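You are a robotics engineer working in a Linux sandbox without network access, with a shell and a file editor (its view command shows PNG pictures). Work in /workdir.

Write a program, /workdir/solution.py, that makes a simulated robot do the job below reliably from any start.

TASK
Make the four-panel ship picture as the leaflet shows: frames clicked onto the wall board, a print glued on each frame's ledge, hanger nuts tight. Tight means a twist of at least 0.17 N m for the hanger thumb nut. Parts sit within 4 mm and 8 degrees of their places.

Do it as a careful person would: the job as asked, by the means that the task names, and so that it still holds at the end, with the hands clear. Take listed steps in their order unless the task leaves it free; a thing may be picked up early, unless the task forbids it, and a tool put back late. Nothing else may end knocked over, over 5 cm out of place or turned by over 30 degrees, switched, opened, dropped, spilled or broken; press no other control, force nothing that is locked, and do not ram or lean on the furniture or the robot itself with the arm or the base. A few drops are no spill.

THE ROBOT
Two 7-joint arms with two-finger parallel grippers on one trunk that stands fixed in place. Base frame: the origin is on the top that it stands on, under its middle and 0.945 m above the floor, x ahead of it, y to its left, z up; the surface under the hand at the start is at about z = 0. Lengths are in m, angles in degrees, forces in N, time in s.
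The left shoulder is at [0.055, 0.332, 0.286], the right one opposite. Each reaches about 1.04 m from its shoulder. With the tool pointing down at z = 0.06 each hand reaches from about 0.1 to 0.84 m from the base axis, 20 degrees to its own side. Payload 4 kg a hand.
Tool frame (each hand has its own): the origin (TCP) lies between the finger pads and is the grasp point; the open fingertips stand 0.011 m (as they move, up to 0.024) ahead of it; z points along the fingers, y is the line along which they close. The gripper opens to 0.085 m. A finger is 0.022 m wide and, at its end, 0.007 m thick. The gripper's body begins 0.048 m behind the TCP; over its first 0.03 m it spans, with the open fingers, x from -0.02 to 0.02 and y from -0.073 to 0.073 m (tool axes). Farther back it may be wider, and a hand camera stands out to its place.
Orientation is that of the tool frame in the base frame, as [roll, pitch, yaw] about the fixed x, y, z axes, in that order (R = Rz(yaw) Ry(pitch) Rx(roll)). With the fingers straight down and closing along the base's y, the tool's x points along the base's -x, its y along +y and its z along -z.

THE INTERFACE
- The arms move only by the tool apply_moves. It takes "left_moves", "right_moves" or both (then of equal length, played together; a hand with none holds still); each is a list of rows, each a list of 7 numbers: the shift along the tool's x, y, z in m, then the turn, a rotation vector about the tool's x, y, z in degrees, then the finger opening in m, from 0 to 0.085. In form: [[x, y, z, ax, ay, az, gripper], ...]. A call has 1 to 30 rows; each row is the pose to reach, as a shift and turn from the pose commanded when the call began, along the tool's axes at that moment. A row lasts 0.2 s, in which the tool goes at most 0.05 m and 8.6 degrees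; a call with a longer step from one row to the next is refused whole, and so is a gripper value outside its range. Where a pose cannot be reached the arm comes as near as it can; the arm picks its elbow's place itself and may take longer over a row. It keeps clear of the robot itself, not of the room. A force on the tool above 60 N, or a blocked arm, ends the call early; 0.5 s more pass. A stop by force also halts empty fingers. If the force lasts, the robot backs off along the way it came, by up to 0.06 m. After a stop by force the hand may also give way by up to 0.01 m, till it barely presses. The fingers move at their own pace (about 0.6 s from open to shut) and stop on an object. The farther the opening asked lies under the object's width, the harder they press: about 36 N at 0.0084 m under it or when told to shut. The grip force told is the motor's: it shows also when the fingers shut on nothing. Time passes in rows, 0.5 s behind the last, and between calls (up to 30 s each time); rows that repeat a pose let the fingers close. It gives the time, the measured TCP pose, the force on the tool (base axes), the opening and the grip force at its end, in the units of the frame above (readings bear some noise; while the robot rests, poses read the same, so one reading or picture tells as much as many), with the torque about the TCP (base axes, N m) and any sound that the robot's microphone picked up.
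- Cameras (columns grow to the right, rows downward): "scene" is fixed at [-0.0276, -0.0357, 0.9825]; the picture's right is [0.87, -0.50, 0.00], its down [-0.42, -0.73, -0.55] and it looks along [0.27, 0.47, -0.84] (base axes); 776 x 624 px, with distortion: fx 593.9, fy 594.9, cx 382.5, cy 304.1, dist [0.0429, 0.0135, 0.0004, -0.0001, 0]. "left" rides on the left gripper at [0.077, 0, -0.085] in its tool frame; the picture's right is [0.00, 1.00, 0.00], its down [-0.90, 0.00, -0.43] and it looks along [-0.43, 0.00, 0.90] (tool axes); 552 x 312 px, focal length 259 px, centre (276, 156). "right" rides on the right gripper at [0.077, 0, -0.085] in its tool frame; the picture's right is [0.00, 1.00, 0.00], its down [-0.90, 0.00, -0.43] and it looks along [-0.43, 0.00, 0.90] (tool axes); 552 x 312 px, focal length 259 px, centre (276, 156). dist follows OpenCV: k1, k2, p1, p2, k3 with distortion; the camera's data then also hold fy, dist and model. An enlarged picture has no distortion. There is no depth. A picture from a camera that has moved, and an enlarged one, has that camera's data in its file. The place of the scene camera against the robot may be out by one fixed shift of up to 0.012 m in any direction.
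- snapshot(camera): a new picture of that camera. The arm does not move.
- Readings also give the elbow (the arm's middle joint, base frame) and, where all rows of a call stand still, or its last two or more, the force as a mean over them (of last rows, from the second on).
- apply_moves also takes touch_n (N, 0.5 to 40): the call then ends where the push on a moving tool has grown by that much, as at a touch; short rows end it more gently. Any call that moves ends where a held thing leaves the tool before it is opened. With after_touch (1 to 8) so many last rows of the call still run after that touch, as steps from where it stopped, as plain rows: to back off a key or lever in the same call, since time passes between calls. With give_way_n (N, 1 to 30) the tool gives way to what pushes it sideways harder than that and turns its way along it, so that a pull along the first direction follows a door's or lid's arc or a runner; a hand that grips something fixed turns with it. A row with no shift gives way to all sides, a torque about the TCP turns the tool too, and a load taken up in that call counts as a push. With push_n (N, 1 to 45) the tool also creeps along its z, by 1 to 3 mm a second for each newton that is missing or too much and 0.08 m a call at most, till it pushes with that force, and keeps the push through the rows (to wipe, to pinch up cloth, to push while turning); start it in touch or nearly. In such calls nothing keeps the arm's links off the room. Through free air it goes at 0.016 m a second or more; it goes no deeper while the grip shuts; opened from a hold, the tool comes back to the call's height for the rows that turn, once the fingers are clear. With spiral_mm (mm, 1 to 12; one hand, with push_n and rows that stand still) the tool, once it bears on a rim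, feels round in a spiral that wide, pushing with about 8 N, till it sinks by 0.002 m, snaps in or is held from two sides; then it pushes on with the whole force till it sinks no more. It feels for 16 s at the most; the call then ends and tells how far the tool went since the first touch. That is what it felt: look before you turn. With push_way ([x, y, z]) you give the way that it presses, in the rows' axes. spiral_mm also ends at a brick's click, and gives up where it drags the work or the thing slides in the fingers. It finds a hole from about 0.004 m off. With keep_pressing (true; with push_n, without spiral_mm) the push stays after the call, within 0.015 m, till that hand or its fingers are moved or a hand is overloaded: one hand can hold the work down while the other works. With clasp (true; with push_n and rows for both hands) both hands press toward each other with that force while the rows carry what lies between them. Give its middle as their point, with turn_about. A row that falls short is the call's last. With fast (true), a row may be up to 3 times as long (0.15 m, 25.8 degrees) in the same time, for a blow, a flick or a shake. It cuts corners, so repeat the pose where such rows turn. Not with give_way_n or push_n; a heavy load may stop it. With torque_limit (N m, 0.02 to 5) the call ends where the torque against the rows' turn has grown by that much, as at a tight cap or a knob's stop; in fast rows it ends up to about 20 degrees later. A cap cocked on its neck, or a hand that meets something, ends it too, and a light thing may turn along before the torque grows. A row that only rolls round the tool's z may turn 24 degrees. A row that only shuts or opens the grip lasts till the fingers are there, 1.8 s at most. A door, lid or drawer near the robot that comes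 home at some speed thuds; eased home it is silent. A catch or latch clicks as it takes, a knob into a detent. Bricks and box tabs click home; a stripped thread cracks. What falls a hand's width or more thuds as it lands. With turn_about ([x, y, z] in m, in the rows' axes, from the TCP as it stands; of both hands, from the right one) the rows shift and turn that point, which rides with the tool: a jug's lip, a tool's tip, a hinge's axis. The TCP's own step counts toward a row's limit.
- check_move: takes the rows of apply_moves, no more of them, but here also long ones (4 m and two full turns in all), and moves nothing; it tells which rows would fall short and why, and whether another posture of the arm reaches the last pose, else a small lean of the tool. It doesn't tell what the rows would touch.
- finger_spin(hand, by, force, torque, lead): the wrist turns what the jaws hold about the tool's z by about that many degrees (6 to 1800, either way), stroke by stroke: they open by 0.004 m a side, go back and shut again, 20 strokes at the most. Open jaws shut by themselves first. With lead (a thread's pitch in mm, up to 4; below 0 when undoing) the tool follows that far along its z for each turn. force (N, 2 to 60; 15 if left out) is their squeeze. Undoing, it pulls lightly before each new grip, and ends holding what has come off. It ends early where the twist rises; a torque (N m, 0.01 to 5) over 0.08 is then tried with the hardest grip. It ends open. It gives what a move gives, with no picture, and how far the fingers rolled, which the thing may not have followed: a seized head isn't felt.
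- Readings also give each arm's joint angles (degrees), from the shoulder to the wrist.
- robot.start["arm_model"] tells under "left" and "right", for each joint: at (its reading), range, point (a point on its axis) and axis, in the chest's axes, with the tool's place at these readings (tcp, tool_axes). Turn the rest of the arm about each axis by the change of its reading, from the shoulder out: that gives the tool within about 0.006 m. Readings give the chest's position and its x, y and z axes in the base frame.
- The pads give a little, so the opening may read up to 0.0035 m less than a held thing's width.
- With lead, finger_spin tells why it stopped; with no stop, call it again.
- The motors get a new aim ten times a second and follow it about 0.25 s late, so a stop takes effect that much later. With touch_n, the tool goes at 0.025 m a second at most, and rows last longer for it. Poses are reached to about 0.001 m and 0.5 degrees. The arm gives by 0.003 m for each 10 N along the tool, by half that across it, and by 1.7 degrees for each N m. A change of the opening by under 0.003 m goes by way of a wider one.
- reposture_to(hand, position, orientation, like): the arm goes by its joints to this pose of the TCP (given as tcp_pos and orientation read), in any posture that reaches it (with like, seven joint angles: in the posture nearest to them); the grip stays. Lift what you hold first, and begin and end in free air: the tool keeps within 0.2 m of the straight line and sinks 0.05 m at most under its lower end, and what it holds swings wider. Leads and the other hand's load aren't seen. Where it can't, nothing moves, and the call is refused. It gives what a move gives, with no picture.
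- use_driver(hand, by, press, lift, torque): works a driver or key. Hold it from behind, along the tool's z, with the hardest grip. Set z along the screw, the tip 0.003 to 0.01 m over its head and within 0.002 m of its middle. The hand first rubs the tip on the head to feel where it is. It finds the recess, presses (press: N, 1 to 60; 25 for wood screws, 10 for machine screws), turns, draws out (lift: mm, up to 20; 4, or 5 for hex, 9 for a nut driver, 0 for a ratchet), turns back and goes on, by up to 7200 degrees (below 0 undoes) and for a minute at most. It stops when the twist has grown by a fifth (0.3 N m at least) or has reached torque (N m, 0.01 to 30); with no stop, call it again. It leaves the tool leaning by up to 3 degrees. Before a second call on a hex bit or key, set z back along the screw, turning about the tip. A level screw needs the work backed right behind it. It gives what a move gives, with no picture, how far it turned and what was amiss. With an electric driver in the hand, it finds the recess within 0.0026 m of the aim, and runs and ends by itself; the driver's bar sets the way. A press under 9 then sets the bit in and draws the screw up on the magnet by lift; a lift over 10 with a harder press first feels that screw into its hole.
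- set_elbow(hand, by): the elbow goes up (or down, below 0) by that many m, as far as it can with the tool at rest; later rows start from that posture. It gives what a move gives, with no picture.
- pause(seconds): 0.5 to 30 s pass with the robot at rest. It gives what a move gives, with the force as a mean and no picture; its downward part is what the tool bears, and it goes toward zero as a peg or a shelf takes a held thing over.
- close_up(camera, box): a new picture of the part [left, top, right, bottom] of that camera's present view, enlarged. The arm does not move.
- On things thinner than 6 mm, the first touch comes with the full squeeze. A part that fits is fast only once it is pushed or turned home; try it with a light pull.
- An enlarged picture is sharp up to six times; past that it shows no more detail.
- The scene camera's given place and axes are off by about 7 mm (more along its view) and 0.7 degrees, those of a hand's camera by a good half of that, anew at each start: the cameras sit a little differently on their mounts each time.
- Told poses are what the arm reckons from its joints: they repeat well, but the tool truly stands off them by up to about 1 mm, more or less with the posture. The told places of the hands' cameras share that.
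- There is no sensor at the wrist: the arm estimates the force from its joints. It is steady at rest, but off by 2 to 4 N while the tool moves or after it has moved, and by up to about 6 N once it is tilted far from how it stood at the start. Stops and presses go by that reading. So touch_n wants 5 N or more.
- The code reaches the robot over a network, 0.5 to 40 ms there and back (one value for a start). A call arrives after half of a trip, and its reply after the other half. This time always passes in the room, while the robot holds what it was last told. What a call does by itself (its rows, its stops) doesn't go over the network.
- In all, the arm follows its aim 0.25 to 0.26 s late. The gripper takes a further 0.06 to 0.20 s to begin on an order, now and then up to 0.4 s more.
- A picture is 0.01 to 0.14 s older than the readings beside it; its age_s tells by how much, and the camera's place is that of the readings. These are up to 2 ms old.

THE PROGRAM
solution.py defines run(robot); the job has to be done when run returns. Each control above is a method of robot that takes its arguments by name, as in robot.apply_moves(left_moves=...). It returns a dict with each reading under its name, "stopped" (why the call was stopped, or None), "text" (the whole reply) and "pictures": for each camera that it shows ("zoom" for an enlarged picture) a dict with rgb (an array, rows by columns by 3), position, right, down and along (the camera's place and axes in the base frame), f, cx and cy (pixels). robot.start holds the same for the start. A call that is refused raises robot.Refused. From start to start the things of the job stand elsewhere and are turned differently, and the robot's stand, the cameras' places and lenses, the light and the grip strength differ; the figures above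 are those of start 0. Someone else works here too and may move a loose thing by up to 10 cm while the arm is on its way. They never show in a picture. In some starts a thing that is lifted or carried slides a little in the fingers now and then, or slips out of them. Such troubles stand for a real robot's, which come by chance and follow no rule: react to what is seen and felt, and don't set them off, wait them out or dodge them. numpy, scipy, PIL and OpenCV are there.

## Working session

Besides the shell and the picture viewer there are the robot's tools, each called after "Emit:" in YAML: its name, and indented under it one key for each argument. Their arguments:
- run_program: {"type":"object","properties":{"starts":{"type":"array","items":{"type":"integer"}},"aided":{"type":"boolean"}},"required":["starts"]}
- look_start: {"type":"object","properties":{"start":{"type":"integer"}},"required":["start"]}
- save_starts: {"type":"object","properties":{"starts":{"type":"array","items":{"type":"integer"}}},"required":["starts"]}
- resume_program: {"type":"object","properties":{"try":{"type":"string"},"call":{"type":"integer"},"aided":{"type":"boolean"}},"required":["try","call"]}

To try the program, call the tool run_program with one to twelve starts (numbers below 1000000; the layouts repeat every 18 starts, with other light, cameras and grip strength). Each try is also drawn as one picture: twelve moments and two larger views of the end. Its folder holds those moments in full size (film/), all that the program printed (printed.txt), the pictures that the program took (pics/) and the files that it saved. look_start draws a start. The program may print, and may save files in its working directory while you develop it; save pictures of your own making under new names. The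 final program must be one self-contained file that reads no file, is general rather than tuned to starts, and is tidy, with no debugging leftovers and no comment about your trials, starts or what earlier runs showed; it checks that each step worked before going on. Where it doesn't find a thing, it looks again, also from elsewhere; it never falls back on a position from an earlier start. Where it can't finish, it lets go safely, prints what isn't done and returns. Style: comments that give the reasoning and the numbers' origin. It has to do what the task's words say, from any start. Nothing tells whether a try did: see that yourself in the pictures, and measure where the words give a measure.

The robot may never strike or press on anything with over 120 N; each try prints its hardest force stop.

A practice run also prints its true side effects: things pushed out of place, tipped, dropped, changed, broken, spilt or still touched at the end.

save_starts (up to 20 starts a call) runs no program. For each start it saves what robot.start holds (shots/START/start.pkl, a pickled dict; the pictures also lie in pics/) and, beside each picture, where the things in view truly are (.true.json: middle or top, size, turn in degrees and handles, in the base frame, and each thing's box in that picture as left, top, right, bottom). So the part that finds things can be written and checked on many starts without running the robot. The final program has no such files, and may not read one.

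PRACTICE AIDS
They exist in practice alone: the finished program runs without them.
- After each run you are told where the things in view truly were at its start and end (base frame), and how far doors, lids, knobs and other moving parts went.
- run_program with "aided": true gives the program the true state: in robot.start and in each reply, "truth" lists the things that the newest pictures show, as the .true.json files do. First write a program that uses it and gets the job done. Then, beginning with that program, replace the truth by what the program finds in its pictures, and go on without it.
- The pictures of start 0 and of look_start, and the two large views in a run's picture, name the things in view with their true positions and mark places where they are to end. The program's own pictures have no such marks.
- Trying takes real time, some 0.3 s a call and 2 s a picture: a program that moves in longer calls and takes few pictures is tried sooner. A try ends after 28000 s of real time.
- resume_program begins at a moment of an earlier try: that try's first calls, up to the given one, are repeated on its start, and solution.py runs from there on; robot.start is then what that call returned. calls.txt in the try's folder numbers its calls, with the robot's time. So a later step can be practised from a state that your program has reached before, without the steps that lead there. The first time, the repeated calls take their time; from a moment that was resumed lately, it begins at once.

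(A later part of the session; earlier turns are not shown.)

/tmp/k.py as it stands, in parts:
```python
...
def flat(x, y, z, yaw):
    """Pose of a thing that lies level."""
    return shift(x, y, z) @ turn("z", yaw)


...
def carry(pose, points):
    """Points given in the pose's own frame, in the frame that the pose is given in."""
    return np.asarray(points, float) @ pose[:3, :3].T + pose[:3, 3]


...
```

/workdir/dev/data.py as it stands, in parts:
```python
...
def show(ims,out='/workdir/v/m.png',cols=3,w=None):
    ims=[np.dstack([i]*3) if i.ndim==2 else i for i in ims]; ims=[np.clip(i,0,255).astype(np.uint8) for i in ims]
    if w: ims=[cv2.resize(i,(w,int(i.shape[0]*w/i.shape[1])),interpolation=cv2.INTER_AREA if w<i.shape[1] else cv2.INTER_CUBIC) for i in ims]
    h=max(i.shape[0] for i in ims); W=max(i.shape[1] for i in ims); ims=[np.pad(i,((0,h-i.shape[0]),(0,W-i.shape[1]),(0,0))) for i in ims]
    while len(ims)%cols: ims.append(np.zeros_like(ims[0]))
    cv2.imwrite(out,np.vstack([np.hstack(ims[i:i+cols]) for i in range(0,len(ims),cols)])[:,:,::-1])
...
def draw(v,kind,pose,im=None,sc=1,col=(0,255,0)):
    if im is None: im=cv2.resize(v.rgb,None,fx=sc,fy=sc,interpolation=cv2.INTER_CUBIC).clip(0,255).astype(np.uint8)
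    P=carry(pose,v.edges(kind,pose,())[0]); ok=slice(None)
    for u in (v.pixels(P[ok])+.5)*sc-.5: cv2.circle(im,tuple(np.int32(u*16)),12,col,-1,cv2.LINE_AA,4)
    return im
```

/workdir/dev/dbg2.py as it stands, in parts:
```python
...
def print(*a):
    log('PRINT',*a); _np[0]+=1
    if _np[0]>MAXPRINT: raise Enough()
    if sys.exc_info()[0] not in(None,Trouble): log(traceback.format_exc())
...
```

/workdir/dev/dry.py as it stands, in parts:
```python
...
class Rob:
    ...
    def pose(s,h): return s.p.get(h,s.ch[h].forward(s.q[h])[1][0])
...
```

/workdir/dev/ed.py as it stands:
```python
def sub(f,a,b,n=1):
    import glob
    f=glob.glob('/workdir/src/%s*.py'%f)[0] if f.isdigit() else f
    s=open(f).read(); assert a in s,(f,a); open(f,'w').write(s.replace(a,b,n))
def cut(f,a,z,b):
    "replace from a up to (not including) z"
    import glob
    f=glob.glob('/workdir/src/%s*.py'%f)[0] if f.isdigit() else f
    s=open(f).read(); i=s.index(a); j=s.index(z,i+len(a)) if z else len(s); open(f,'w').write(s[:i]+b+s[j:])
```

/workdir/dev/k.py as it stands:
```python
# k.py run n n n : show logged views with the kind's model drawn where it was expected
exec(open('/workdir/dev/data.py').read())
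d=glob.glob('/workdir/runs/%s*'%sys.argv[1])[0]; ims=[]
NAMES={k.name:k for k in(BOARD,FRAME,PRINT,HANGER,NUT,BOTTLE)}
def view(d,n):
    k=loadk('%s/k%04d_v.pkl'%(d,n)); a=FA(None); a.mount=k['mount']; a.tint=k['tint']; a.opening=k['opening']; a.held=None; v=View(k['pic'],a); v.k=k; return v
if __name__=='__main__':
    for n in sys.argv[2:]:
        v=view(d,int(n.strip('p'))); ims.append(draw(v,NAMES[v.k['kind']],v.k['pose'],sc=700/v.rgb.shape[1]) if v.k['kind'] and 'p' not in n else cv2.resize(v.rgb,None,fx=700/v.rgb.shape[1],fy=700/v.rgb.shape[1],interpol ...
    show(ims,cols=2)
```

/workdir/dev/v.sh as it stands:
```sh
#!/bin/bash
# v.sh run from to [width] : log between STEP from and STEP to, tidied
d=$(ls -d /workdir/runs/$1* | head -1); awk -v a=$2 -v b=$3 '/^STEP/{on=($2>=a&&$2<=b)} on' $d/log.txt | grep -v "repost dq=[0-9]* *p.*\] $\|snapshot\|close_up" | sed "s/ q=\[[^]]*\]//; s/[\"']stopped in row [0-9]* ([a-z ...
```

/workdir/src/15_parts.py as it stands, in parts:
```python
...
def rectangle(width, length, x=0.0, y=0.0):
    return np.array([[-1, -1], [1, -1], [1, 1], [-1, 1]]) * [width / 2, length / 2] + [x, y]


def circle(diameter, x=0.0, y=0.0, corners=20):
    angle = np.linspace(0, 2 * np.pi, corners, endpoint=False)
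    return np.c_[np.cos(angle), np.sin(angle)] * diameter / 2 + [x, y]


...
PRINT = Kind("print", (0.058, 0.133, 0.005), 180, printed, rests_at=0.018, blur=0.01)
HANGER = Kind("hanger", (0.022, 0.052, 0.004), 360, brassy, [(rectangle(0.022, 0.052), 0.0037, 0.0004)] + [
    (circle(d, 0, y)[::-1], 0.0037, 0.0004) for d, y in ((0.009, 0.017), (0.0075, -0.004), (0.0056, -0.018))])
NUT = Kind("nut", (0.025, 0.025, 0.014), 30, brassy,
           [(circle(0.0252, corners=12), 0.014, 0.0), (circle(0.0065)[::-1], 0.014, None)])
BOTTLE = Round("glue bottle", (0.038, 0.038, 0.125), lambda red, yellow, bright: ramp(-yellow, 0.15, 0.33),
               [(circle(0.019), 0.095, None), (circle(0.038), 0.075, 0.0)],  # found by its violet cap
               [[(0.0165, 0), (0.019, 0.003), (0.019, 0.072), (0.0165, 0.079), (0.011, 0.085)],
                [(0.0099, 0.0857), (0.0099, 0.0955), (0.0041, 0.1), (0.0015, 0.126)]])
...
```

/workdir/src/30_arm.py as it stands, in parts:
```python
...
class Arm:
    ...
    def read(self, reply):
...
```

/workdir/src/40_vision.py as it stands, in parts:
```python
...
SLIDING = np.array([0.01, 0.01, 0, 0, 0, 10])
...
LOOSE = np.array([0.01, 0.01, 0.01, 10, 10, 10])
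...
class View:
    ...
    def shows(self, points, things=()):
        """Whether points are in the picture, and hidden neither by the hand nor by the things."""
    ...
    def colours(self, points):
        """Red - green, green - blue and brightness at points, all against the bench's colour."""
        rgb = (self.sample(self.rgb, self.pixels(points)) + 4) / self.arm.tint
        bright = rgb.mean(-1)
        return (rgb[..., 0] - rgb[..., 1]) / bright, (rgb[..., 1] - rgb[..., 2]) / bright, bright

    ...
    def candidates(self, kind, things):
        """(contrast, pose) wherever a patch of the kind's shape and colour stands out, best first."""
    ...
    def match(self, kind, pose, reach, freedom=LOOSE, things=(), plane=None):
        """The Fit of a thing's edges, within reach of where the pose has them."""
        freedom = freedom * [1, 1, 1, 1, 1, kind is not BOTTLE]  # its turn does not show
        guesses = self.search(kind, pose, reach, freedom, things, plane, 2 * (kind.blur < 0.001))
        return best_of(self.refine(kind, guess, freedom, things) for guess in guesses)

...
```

```bash
cd /workdir; export OMP_NUM_THREADS=1; python3 - <<'E'
exec(open('dev/ed.py').read())
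sub('15','''brassy, [(rectangle(0.022, 0.052), 0.0037, 0.0004)] + [
    (circle(d, 0, y)[::-1], 0.0037, 0.0004) for''','''brassy, [(rectangle(0.0214, 0.0514), 0.004, 0.0)] + [
    (circle(d + 0.0002, 0, y)[::-1], 0.004, 0.0) for''')
E
dev/v.sh 036_start118 17 17 150 | grep -v "~fit" | tail -32 | grep -v "see_load\|true_up"; ls runs/036_start118/k04[45]*; cat > /tmp/l5.py <<'E'
import sys; sys.argv=['','036_start118']
exec(open('/workdir/dev/k.py').read().split("if __name__")[0])
for n in (444,452,457):
    v=view(d,n); f=v.match(NUT,v.k['pose'],.003,LOOSE); sc=760/552; print(f.share,f.pose[:3,3],v.focal)
    ims.append(cv2.resize(v.rgb,None,fx=sc,fy=sc,interpolation=cv2.INTER_CUBIC)); ims.append(draw(v,NUT,f.pose,sc=sc))
show(ims,cols=2)
E
python3 /tmp/l5.py
```

```text
  #487 r t=890 4r[0,0,0,0,0,0,70.0]  p=[155.6,-590.3,369.3] f=[-1.1,-1.4,2.1] w=70.6 gf=0.0 tz=-0.05 
  #490 l t=911 20r[-46.3,4.7,65.0,0,0,0,18.0] T6 p=[264.1,716.4,29.9] f=[0.2,-1.6,2.8] w=23.0 gf=17.9 tz=0.17 [TOUCH
  #491 l t=912 1r[0,0,0,0,0,0,38.0]  p=[264.1,716.4,29.8] f=[0.3,-1.3,2.6] w=38.2 gf=0.0 tz=0.19 
  #492 l t=913 3r[0,0,-80.0,0,0,0,38.0]  p=[305.4,736.6,94.5] f=[0.7,-0.3,1.2] w=38.2 gf=0.0 tz=0.15 
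    ~see_board board n=793 share=0.88/0.56 d=[-0.1,-0.2,0.0] r=[0,0,0.1] | vs truth [-0.2,0,-8.0] yaw -0.4 tilt 0/0
    ~pick nut at [0.26,0.714,0.007] left cost 7 tilt 0 final True
  #495 l t=917 1r[0,0,0,0,0,0,38.0]  p=[360.1,409.3,264.8] f=[0.0,1.0,1.6] w=38.2 gf=0.0 tz=0.03 
  #497 l t=922 1r[0.3,-0.1,0,0,0,0,38.0]  p=[261.1,714.3,107.3] f=[1.3,0.9,0.4] w=38.2 gf=0.0 tz=0.1 
    ~reach_for nut n=105 share=0.86/0.60 d=[0,-1.7,-0.3] r=[0.0,-1.6,-0.6] | vs truth [-1.0,-1.0,-0.3] yaw -0.6 tilt 2/0
  #499 l t=923 2r[-0.9,-1.4,50.0,0,0,0.9,38.0]  p=[260.4,712.8,57.4] f=[-0.5,1.2,1.5] w=38.2 gf=0.0 tz=0.16 
    ~reach_for nut n=105 share=0.84/0.56 d=[0.5,-0.4,-0.2] r=[-0.6,-0.7,0.1] | vs truth [-0.9,-1.3,-0.2] yaw -0.8 tilt 1/0
  #501 l t=926 8r[-0.1,0,30.0,0,0,0,38.0] T6 p=[259.8,712.1,27.3] f=[1.1,1.4,2.1] w=38.2 gf=0.1 tz=0.22 
  #502 l t=927 1r[0,0,0,0,0,0,18.0]  p=[260.3,712.7,27.5] f=[-1.5,2.7,1.7] w=25.0 gf=23.6 tz=0.17 
  #503 l t=928 3r[0,0,-60.0,0,0,0,18.0]  p=[260.5,712.1,87.5] f=[0.2,0.7,0.1] w=25.0 gf=23.7 tz=0.03 
    ~board_from board n=249 share=0.82/0.66 d=[0,-1.0,0.0] r=[0.0,0,-0.1] | vs truth [-1.2,-0.1,-8.0] yaw -0.5 tilt 0/0
  #507 l t=934 13r[0.9,-0.4,48.0,0,0,-0.8,18.0] T6 p=[404.1,557.5,63.5] f=[0.1,0.8,1.4] w=25.0 gf=23.5 tz=-0.06 
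  #508 l t=936 5r[0.1,-0.1,18.0,0,0,0,18.0] T6 p=[404.5,557.9,57.2] f=[0.1,1.8,2.2] w=25.0 gf=23.5 tz=-0.12 [TOUCH
  #509 l t=937 2r[-0.1,-0.7,-54.2,0,0,-0.3,18.0]  p=[403.2,556.5,111.5] f=[-0.3,1.8,-0.3] w=25.0 gf=23.5 tz=0.09 
    ~board_from board n=251 share=0.82/0.66 d=[0.1,-1.1,0.0] r=[0,0,-0.2] | vs truth [-1.3,-0.2,-8.0] yaw -0.6 tilt 0/0
  #512 l t=940 13r[-0.8,-0.1,49.7,0.8,-1.1,0.2,18.0] T6 p=[403.9,556.4,61.8] f=[-0.5,1.7,2.5] w=25.0 gf=23.0 tz=0.27 
  #513 l t=941 1r[-0.3,0.6,0.1,0.1,-0.3,0.4,18.0]  p=[404.6,556.6,61.4] f=[0.5,0.1,0.6] w=25.0 gf=23.7 tz=0.2 
  #514 l t=942 5r[0.5,0.2,18.0,0,0,0,18.0] T6 p=[404.5,556.7,51.0] f=[-0.3,1.0,3.3] w=25.0 gf=23.5 tz=0.32 [TOUCH
  #515 l t=944 1r[0,0,0,0,0,0,29.0]  p=[404.5,556.7,50.9] f=[-0.3,1.6,2.4] w=29.3 gf=0.0 tz=0.31 
  #516 l t=945 3r[0,0,-80.0,0,0,0,29.0]  p=[404.3,558.4,131.2] f=[1.0,1.1,-0.1] w=29.3 gf=0.1 tz=0.09 
runs/036_start118/k0442_v.pkl
runs/036_start118/k0444_v.pkl
runs/036_start118/k0451_v.pkl
runs/036_start118/k0452_v.pkl
runs/036_start118/k0456_v.pkl
runs/036_start118/k0457_v.pkl
1.0 [0.1434 0.4077 0.0083] 803.9
0.6234429500141669 [0.4045 0.5567 0.0938] 636.0
0.9776248453279047 [0.403  0.5562 0.092 ] 593.7
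```

View /workdir/v/m.png

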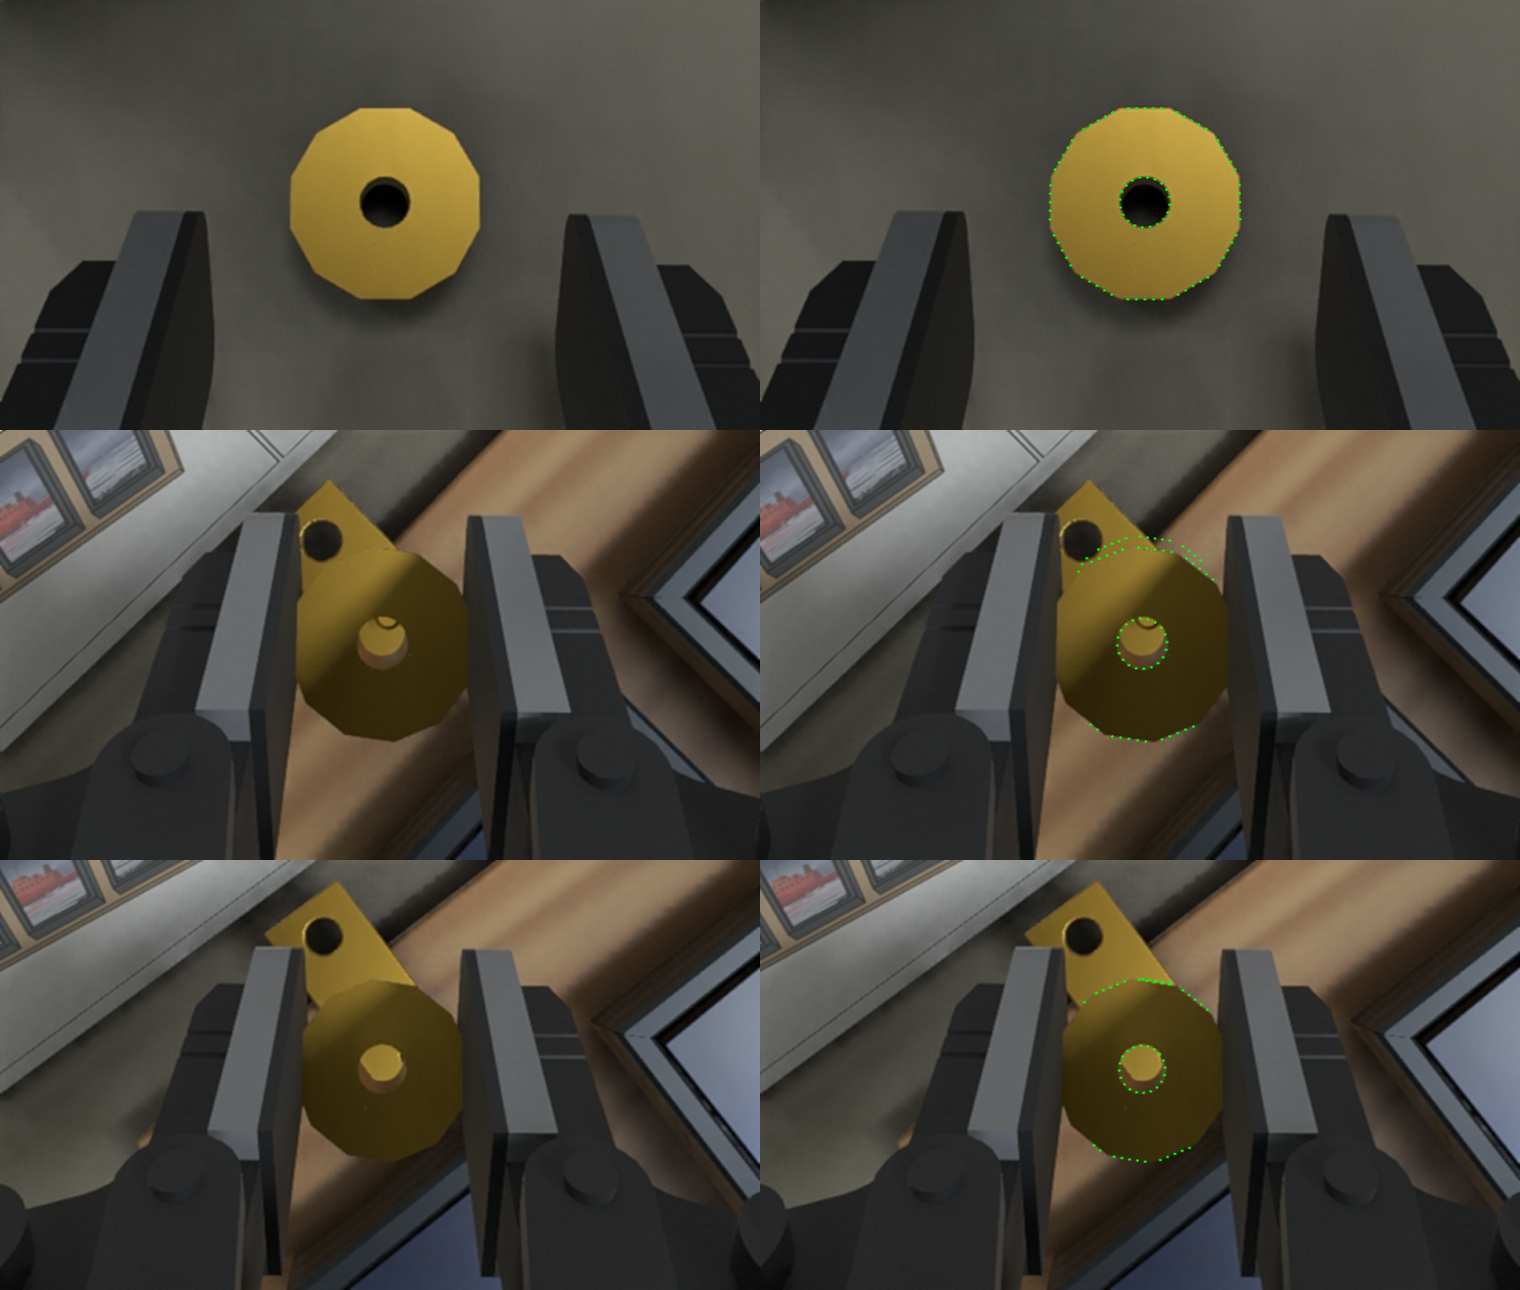

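```bash
cd /workdir; export OMP_NUM_THREADS=1; dev/v.sh 036_start122 5 5 150 | grep -a "~fit\|seek\|#" | head -20; cat > /tmp/l6.py <<'E'
import sys; sys.argv=['','036_start122']
exec(open('/workdir/dev/k.py').read().split("if __name__")[0])
B=flat(.418,-.06,.0625,0)
for f in sorted(glob.glob(d+'/k*_v.pkl')):
    n=int(f[-10:-6]); v=view(d,n)
    if v.shows(carry(B,[[0,0,.03]]))[0] and len(ims)<6 and v.arm.tint is not None:
        c=[(round(float(a),2),np.round(p[:2,3],3)) for a,p in v.candidates(BOTTLE,[])[:3]]
        f=v.match(BOTTLE,B,.004,SLIDING); print(n,v.k['kind'],c,np.round(v.colours(carry(B,[[[0,0,.033],[0.006,0,.033],[0,0.006,.033]]])),2).tolist(),round(f.share,2),v.arm.tint)
        ims.append(v.rgb)
show(ims,cols=2,w=700)
E
python3 /tmp/l6.py
```

```text
  #178 l t=359 repost dq=1  p=[272.8,199.8,264.3] f=[0.6,-1.5,-0.6] w=77.9 gf=0.1 tz=0.02 ['head pan,tilt: [20.8,61.7]']
    ~seek glue bottle [0.324,0.199,0.062]
  #180 l t=364 repost dq=1  p=[298.3,154.1,160.1] f=[-0.3,0.6,-0.8] w=77.9 gf=0.1 tz=0.09 ['head pan,tilt: [20.8,61.7]']
    ~fit glue bottle n=73 share=0.23/0.13 d=[0.8,0.5,0.6] r=[0,-0.3,-0.0] | vs truth [-108.7,268.2,0.1] yaw -0.0 tilt 0/0
    ~fit glue bottle n=73 share=0.36/0.20 d=[0.4,1.1,-0.1] r=[0,-0.1,0.0] | vs truth [-109.3,268.9,9.4] yaw 0.0 tilt 0/0
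    ~fit glue bottle n=72 share=0.33/0.17 d=[-2.5,-0.1,-0.5] r=[-0.6,-0.2,0.0] | vs truth [-112.3,267.6,13.0] yaw 0.0 tilt 1/0
    ~fit glue bottle n=73 share=0.34/0.16 d=[-3.5,-0.6,0.1] r=[0.1,0.6,-0.0] | vs truth [-113.3,267.2,17.6] yaw -0.0 tilt 1/0
    ~fit glue bottle n=73 share=0.38/0.18 d=[-2.4,4.5,0.4] r=[0.1,-0.1,0.0] | vs truth [-112.7,272.4,35.9] yaw 0.0 tilt 0/0
  #182 l t=370 repost dq=2  p=[311.6,174.8,171.3] f=[-0.6,-0.8,-0.7] w=77.9 gf=0.1 tz=-0.01 ['head pan,tilt: [20.8,61.7]']
  #183 l t=375 repost dq=2  p=[322.1,196.1,182.6] f=[-1.4,-0.5,-1.4] w=77.9 gf=0.1 tz=-0.11 ['head pan,tilt: [20.8,61.7]']
    ~fit glue bottle n=73 share=0.34/0.20 d=[0.1,-0.4,-4.0] r=[0.6,0.2,-0.0] | vs truth [-109.2,268.4,5.4] yaw 0.0 tilt 1/0
    ~fit glue bottle n=237 share=0.36/0.18 d=[-0.6,-5.0,2.2] r=[-0.7,0.3,0.0] | vs truth [-109.9,263.8,11.6] yaw -0.0 tilt 1/0
    ~fit glue bottle n=73 share=0.37/0.24 d=[-0.7,-0.4,-2.1] r=[-1.3,0.1,0.0] | vs truth [-109.7,266.6,5.2] yaw 0.4 tilt 2/0
    ~fit glue bottle n=237 share=0.45/0.24 d=[0.7,-1.5,1.8] r=[0.3,-0.3,0.0] | vs truth [-108.3,265.7,9.2] yaw 0.4 tilt 1/0
    ~fit glue bottle n=73 share=0.38/0.19 d=[-0.2,0.8,-0.1] r=[0,0.4,0.0] | vs truth [-109.2,267.5,6.8] yaw -0.1 tilt 2/0
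    ~fit glue bottle n=237 share=0.39/0.23 d=[-1.1,-0.3,0.0] r=[-0.2,0.2,0.0] | vs truth [-109.9,266.3,7.0] yaw -0.1 tilt 2/0
    ~fit glue bottle n=73 share=0.42/0.20 d=[-0.8,0.2,2.3] r=[0.2,0,-0.0] | vs truth [-113.5,272.6,38.2] yaw 0.0 tilt 0/0
    ~fit glue bottle n=237 share=0.36/0.17 d=[8.1,5.7,-9.1] r=[-0.2,-0.2,0.0] | vs truth [-104.5,278.1,26.9] yaw 0.0 tilt 0/0
    ~fit glue bottle n=73 share=0.38/0.20 d=[-1.0,-0.1,-0.1] r=[-0.2,0.8,0.0] | vs truth [-111.6,272.5,36.1] yaw -0.2 tilt 1/0
    ~fit glue bottle n=238 share=0.40/0.20 d=[0.4,2.1,-1.8] r=[-0.3,0.3,-0.0] | vs truth [-110.5,274.8,34.5] yaw -0.2 tilt 1/0
14 None [(0.89, array([ 0.413, -0.059])), (0.75, array([0.611, 0.181])), (0.74, array([0.624, 0.096]))] [[[0.019999999552965164, 0.019999999552965164, 0.0]], [[-0.3799999952316284, -0.1899999976158142, -0.4000000059604645]], [[0.9599999785423279, 0.9900000095367432, 1.0]]] 0.86 [137.9795 129.7109 114.0957]
194 None [(0.77, array([ 0.435, -0.067])), (0.67, array([ 0.266, -0.187])), (0.67, array([ 0.315, -0.187]))] [[[-0.05000000074505806, -0.029999999329447746, -0.03999999910593033]], [[-0.07999999821186066, -0.1599999964237213, -0.07999999821186066]], [[1.4299999475479126, 0.9900000095367432, 1.399999976158142]]] 0.43 [169.9565 161.3535 145.0242]
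207 None [(0.8, array([0.61 , 0.016])), (0.75, array([0.598, 0.108])), (0.72, array([0.608, 0.148]))] [[[-0.05000000074505806, -0.03999999910593033, -0.029999999329447746]], [[-0.07000000029802322, -0.10999999940395355, -0.07999999821186066]], [[1.3600000143051147, 1.5, 1.2999999523162842]]] 0.39 [169.9565 161.3535 145.0242]
229 None [(0.71, array([ 0.43 , -0.064])), (0.53, array([-0.07 ,  0.016])), (0.49, array([ 0.456, -0.006]))] [[[-0.05000000074505806, 0.029999999329447746, -0.05000000074505806]], [[-0.10999999940395355, -0.3199999928474426, -0.10999999940395355]], [[1.6399999856948853, 0.6600000262260437, 1.6399999856948853]]] 0.5 [169.9565 161.3535 145.0242]
245 None [(0.79, array([ 0.432, -0.068])), (0.66, array([0.598, 0.039])), (0.52, array([ 0.461, -0.254]))] [[[-0.03999999910593033, -0.05000000074505806, 0.009999999776482582]], [[-0.029999999329447746, -0.07999999821186066, 0.019999999552965164]], [[1.2699999809265137, 1.409999966621399, 0.8299999833106995]]] 0.47 [169.9565 161.3535 145.0242]
262 None [(0.84, array([ 0.432, -0.063])), (0.54, array([ 0.389, -0.255])), (0.53, array([ 0.456, -0.02 ]))] [[[-0.029999999329447746, -0.0, -0.03999999910593033]], [[-0.11999999731779099, -0.3499999940395355, -0.07999999821186066]], [[1.5199999809265137, 0.7099999785423279, 1.4800000190734863]]] 0.52 [140.9004 128.8242 109.9531]
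```

View /workdir/v/m.png

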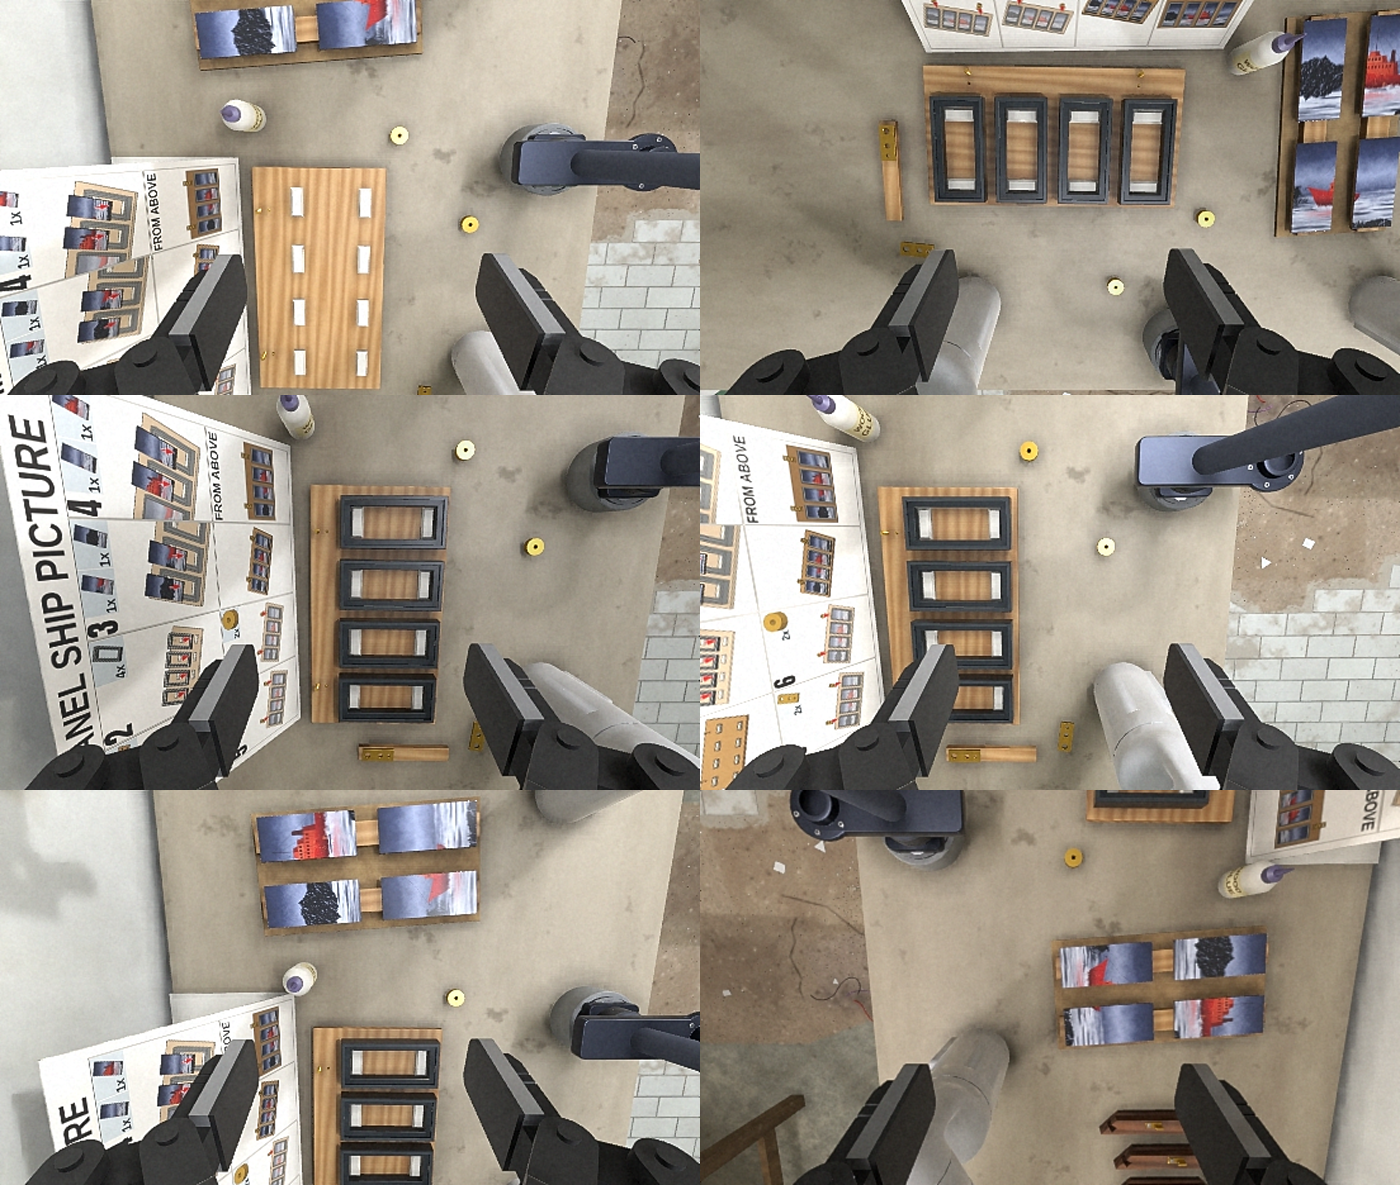

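```bash
cd /workdir; wc -l src/*.py; ls; ls dev
```

```text
   91 src/10_head.py
  159 src/15_parts.py
  187 src/20_kin.py
  237 src/30_arm.py
  289 src/40_vision.py
  257 src/50_scout.py
  188 src/60_move.py
  389 src/70_job.py
 1797 total
dev
pics
runs
shots
solution.py
src
src_bak_035
start0
v
bench.py
cam.py
data.py
dbg.py
dbg2.py
drawlay.py
dry.py
e1.py
e2.py
e3.py
e4.py
e5.py
e6.py
e7.py
ed.py
ev.sh
extra.json
feas.py
g1.py
g2.py
g3.py
geo.py
k.py
kin.py
kk.py
kt.py
last.sh
lay.py
lg.sh
m0L.npy
mk.sh
mont.py
motif.py
motif2.py
off.py
prints.pkl
r.py
s.sh
t.py
t_al.py
t_b.py
t_b2.py
t_c.py
t_c2.py
t_l.py
t_res.py
t_s.py
t_sh.py
t_sv.py
t_z.py
v.sh
var.py
x0.py
x_slip.py
xl.py
```

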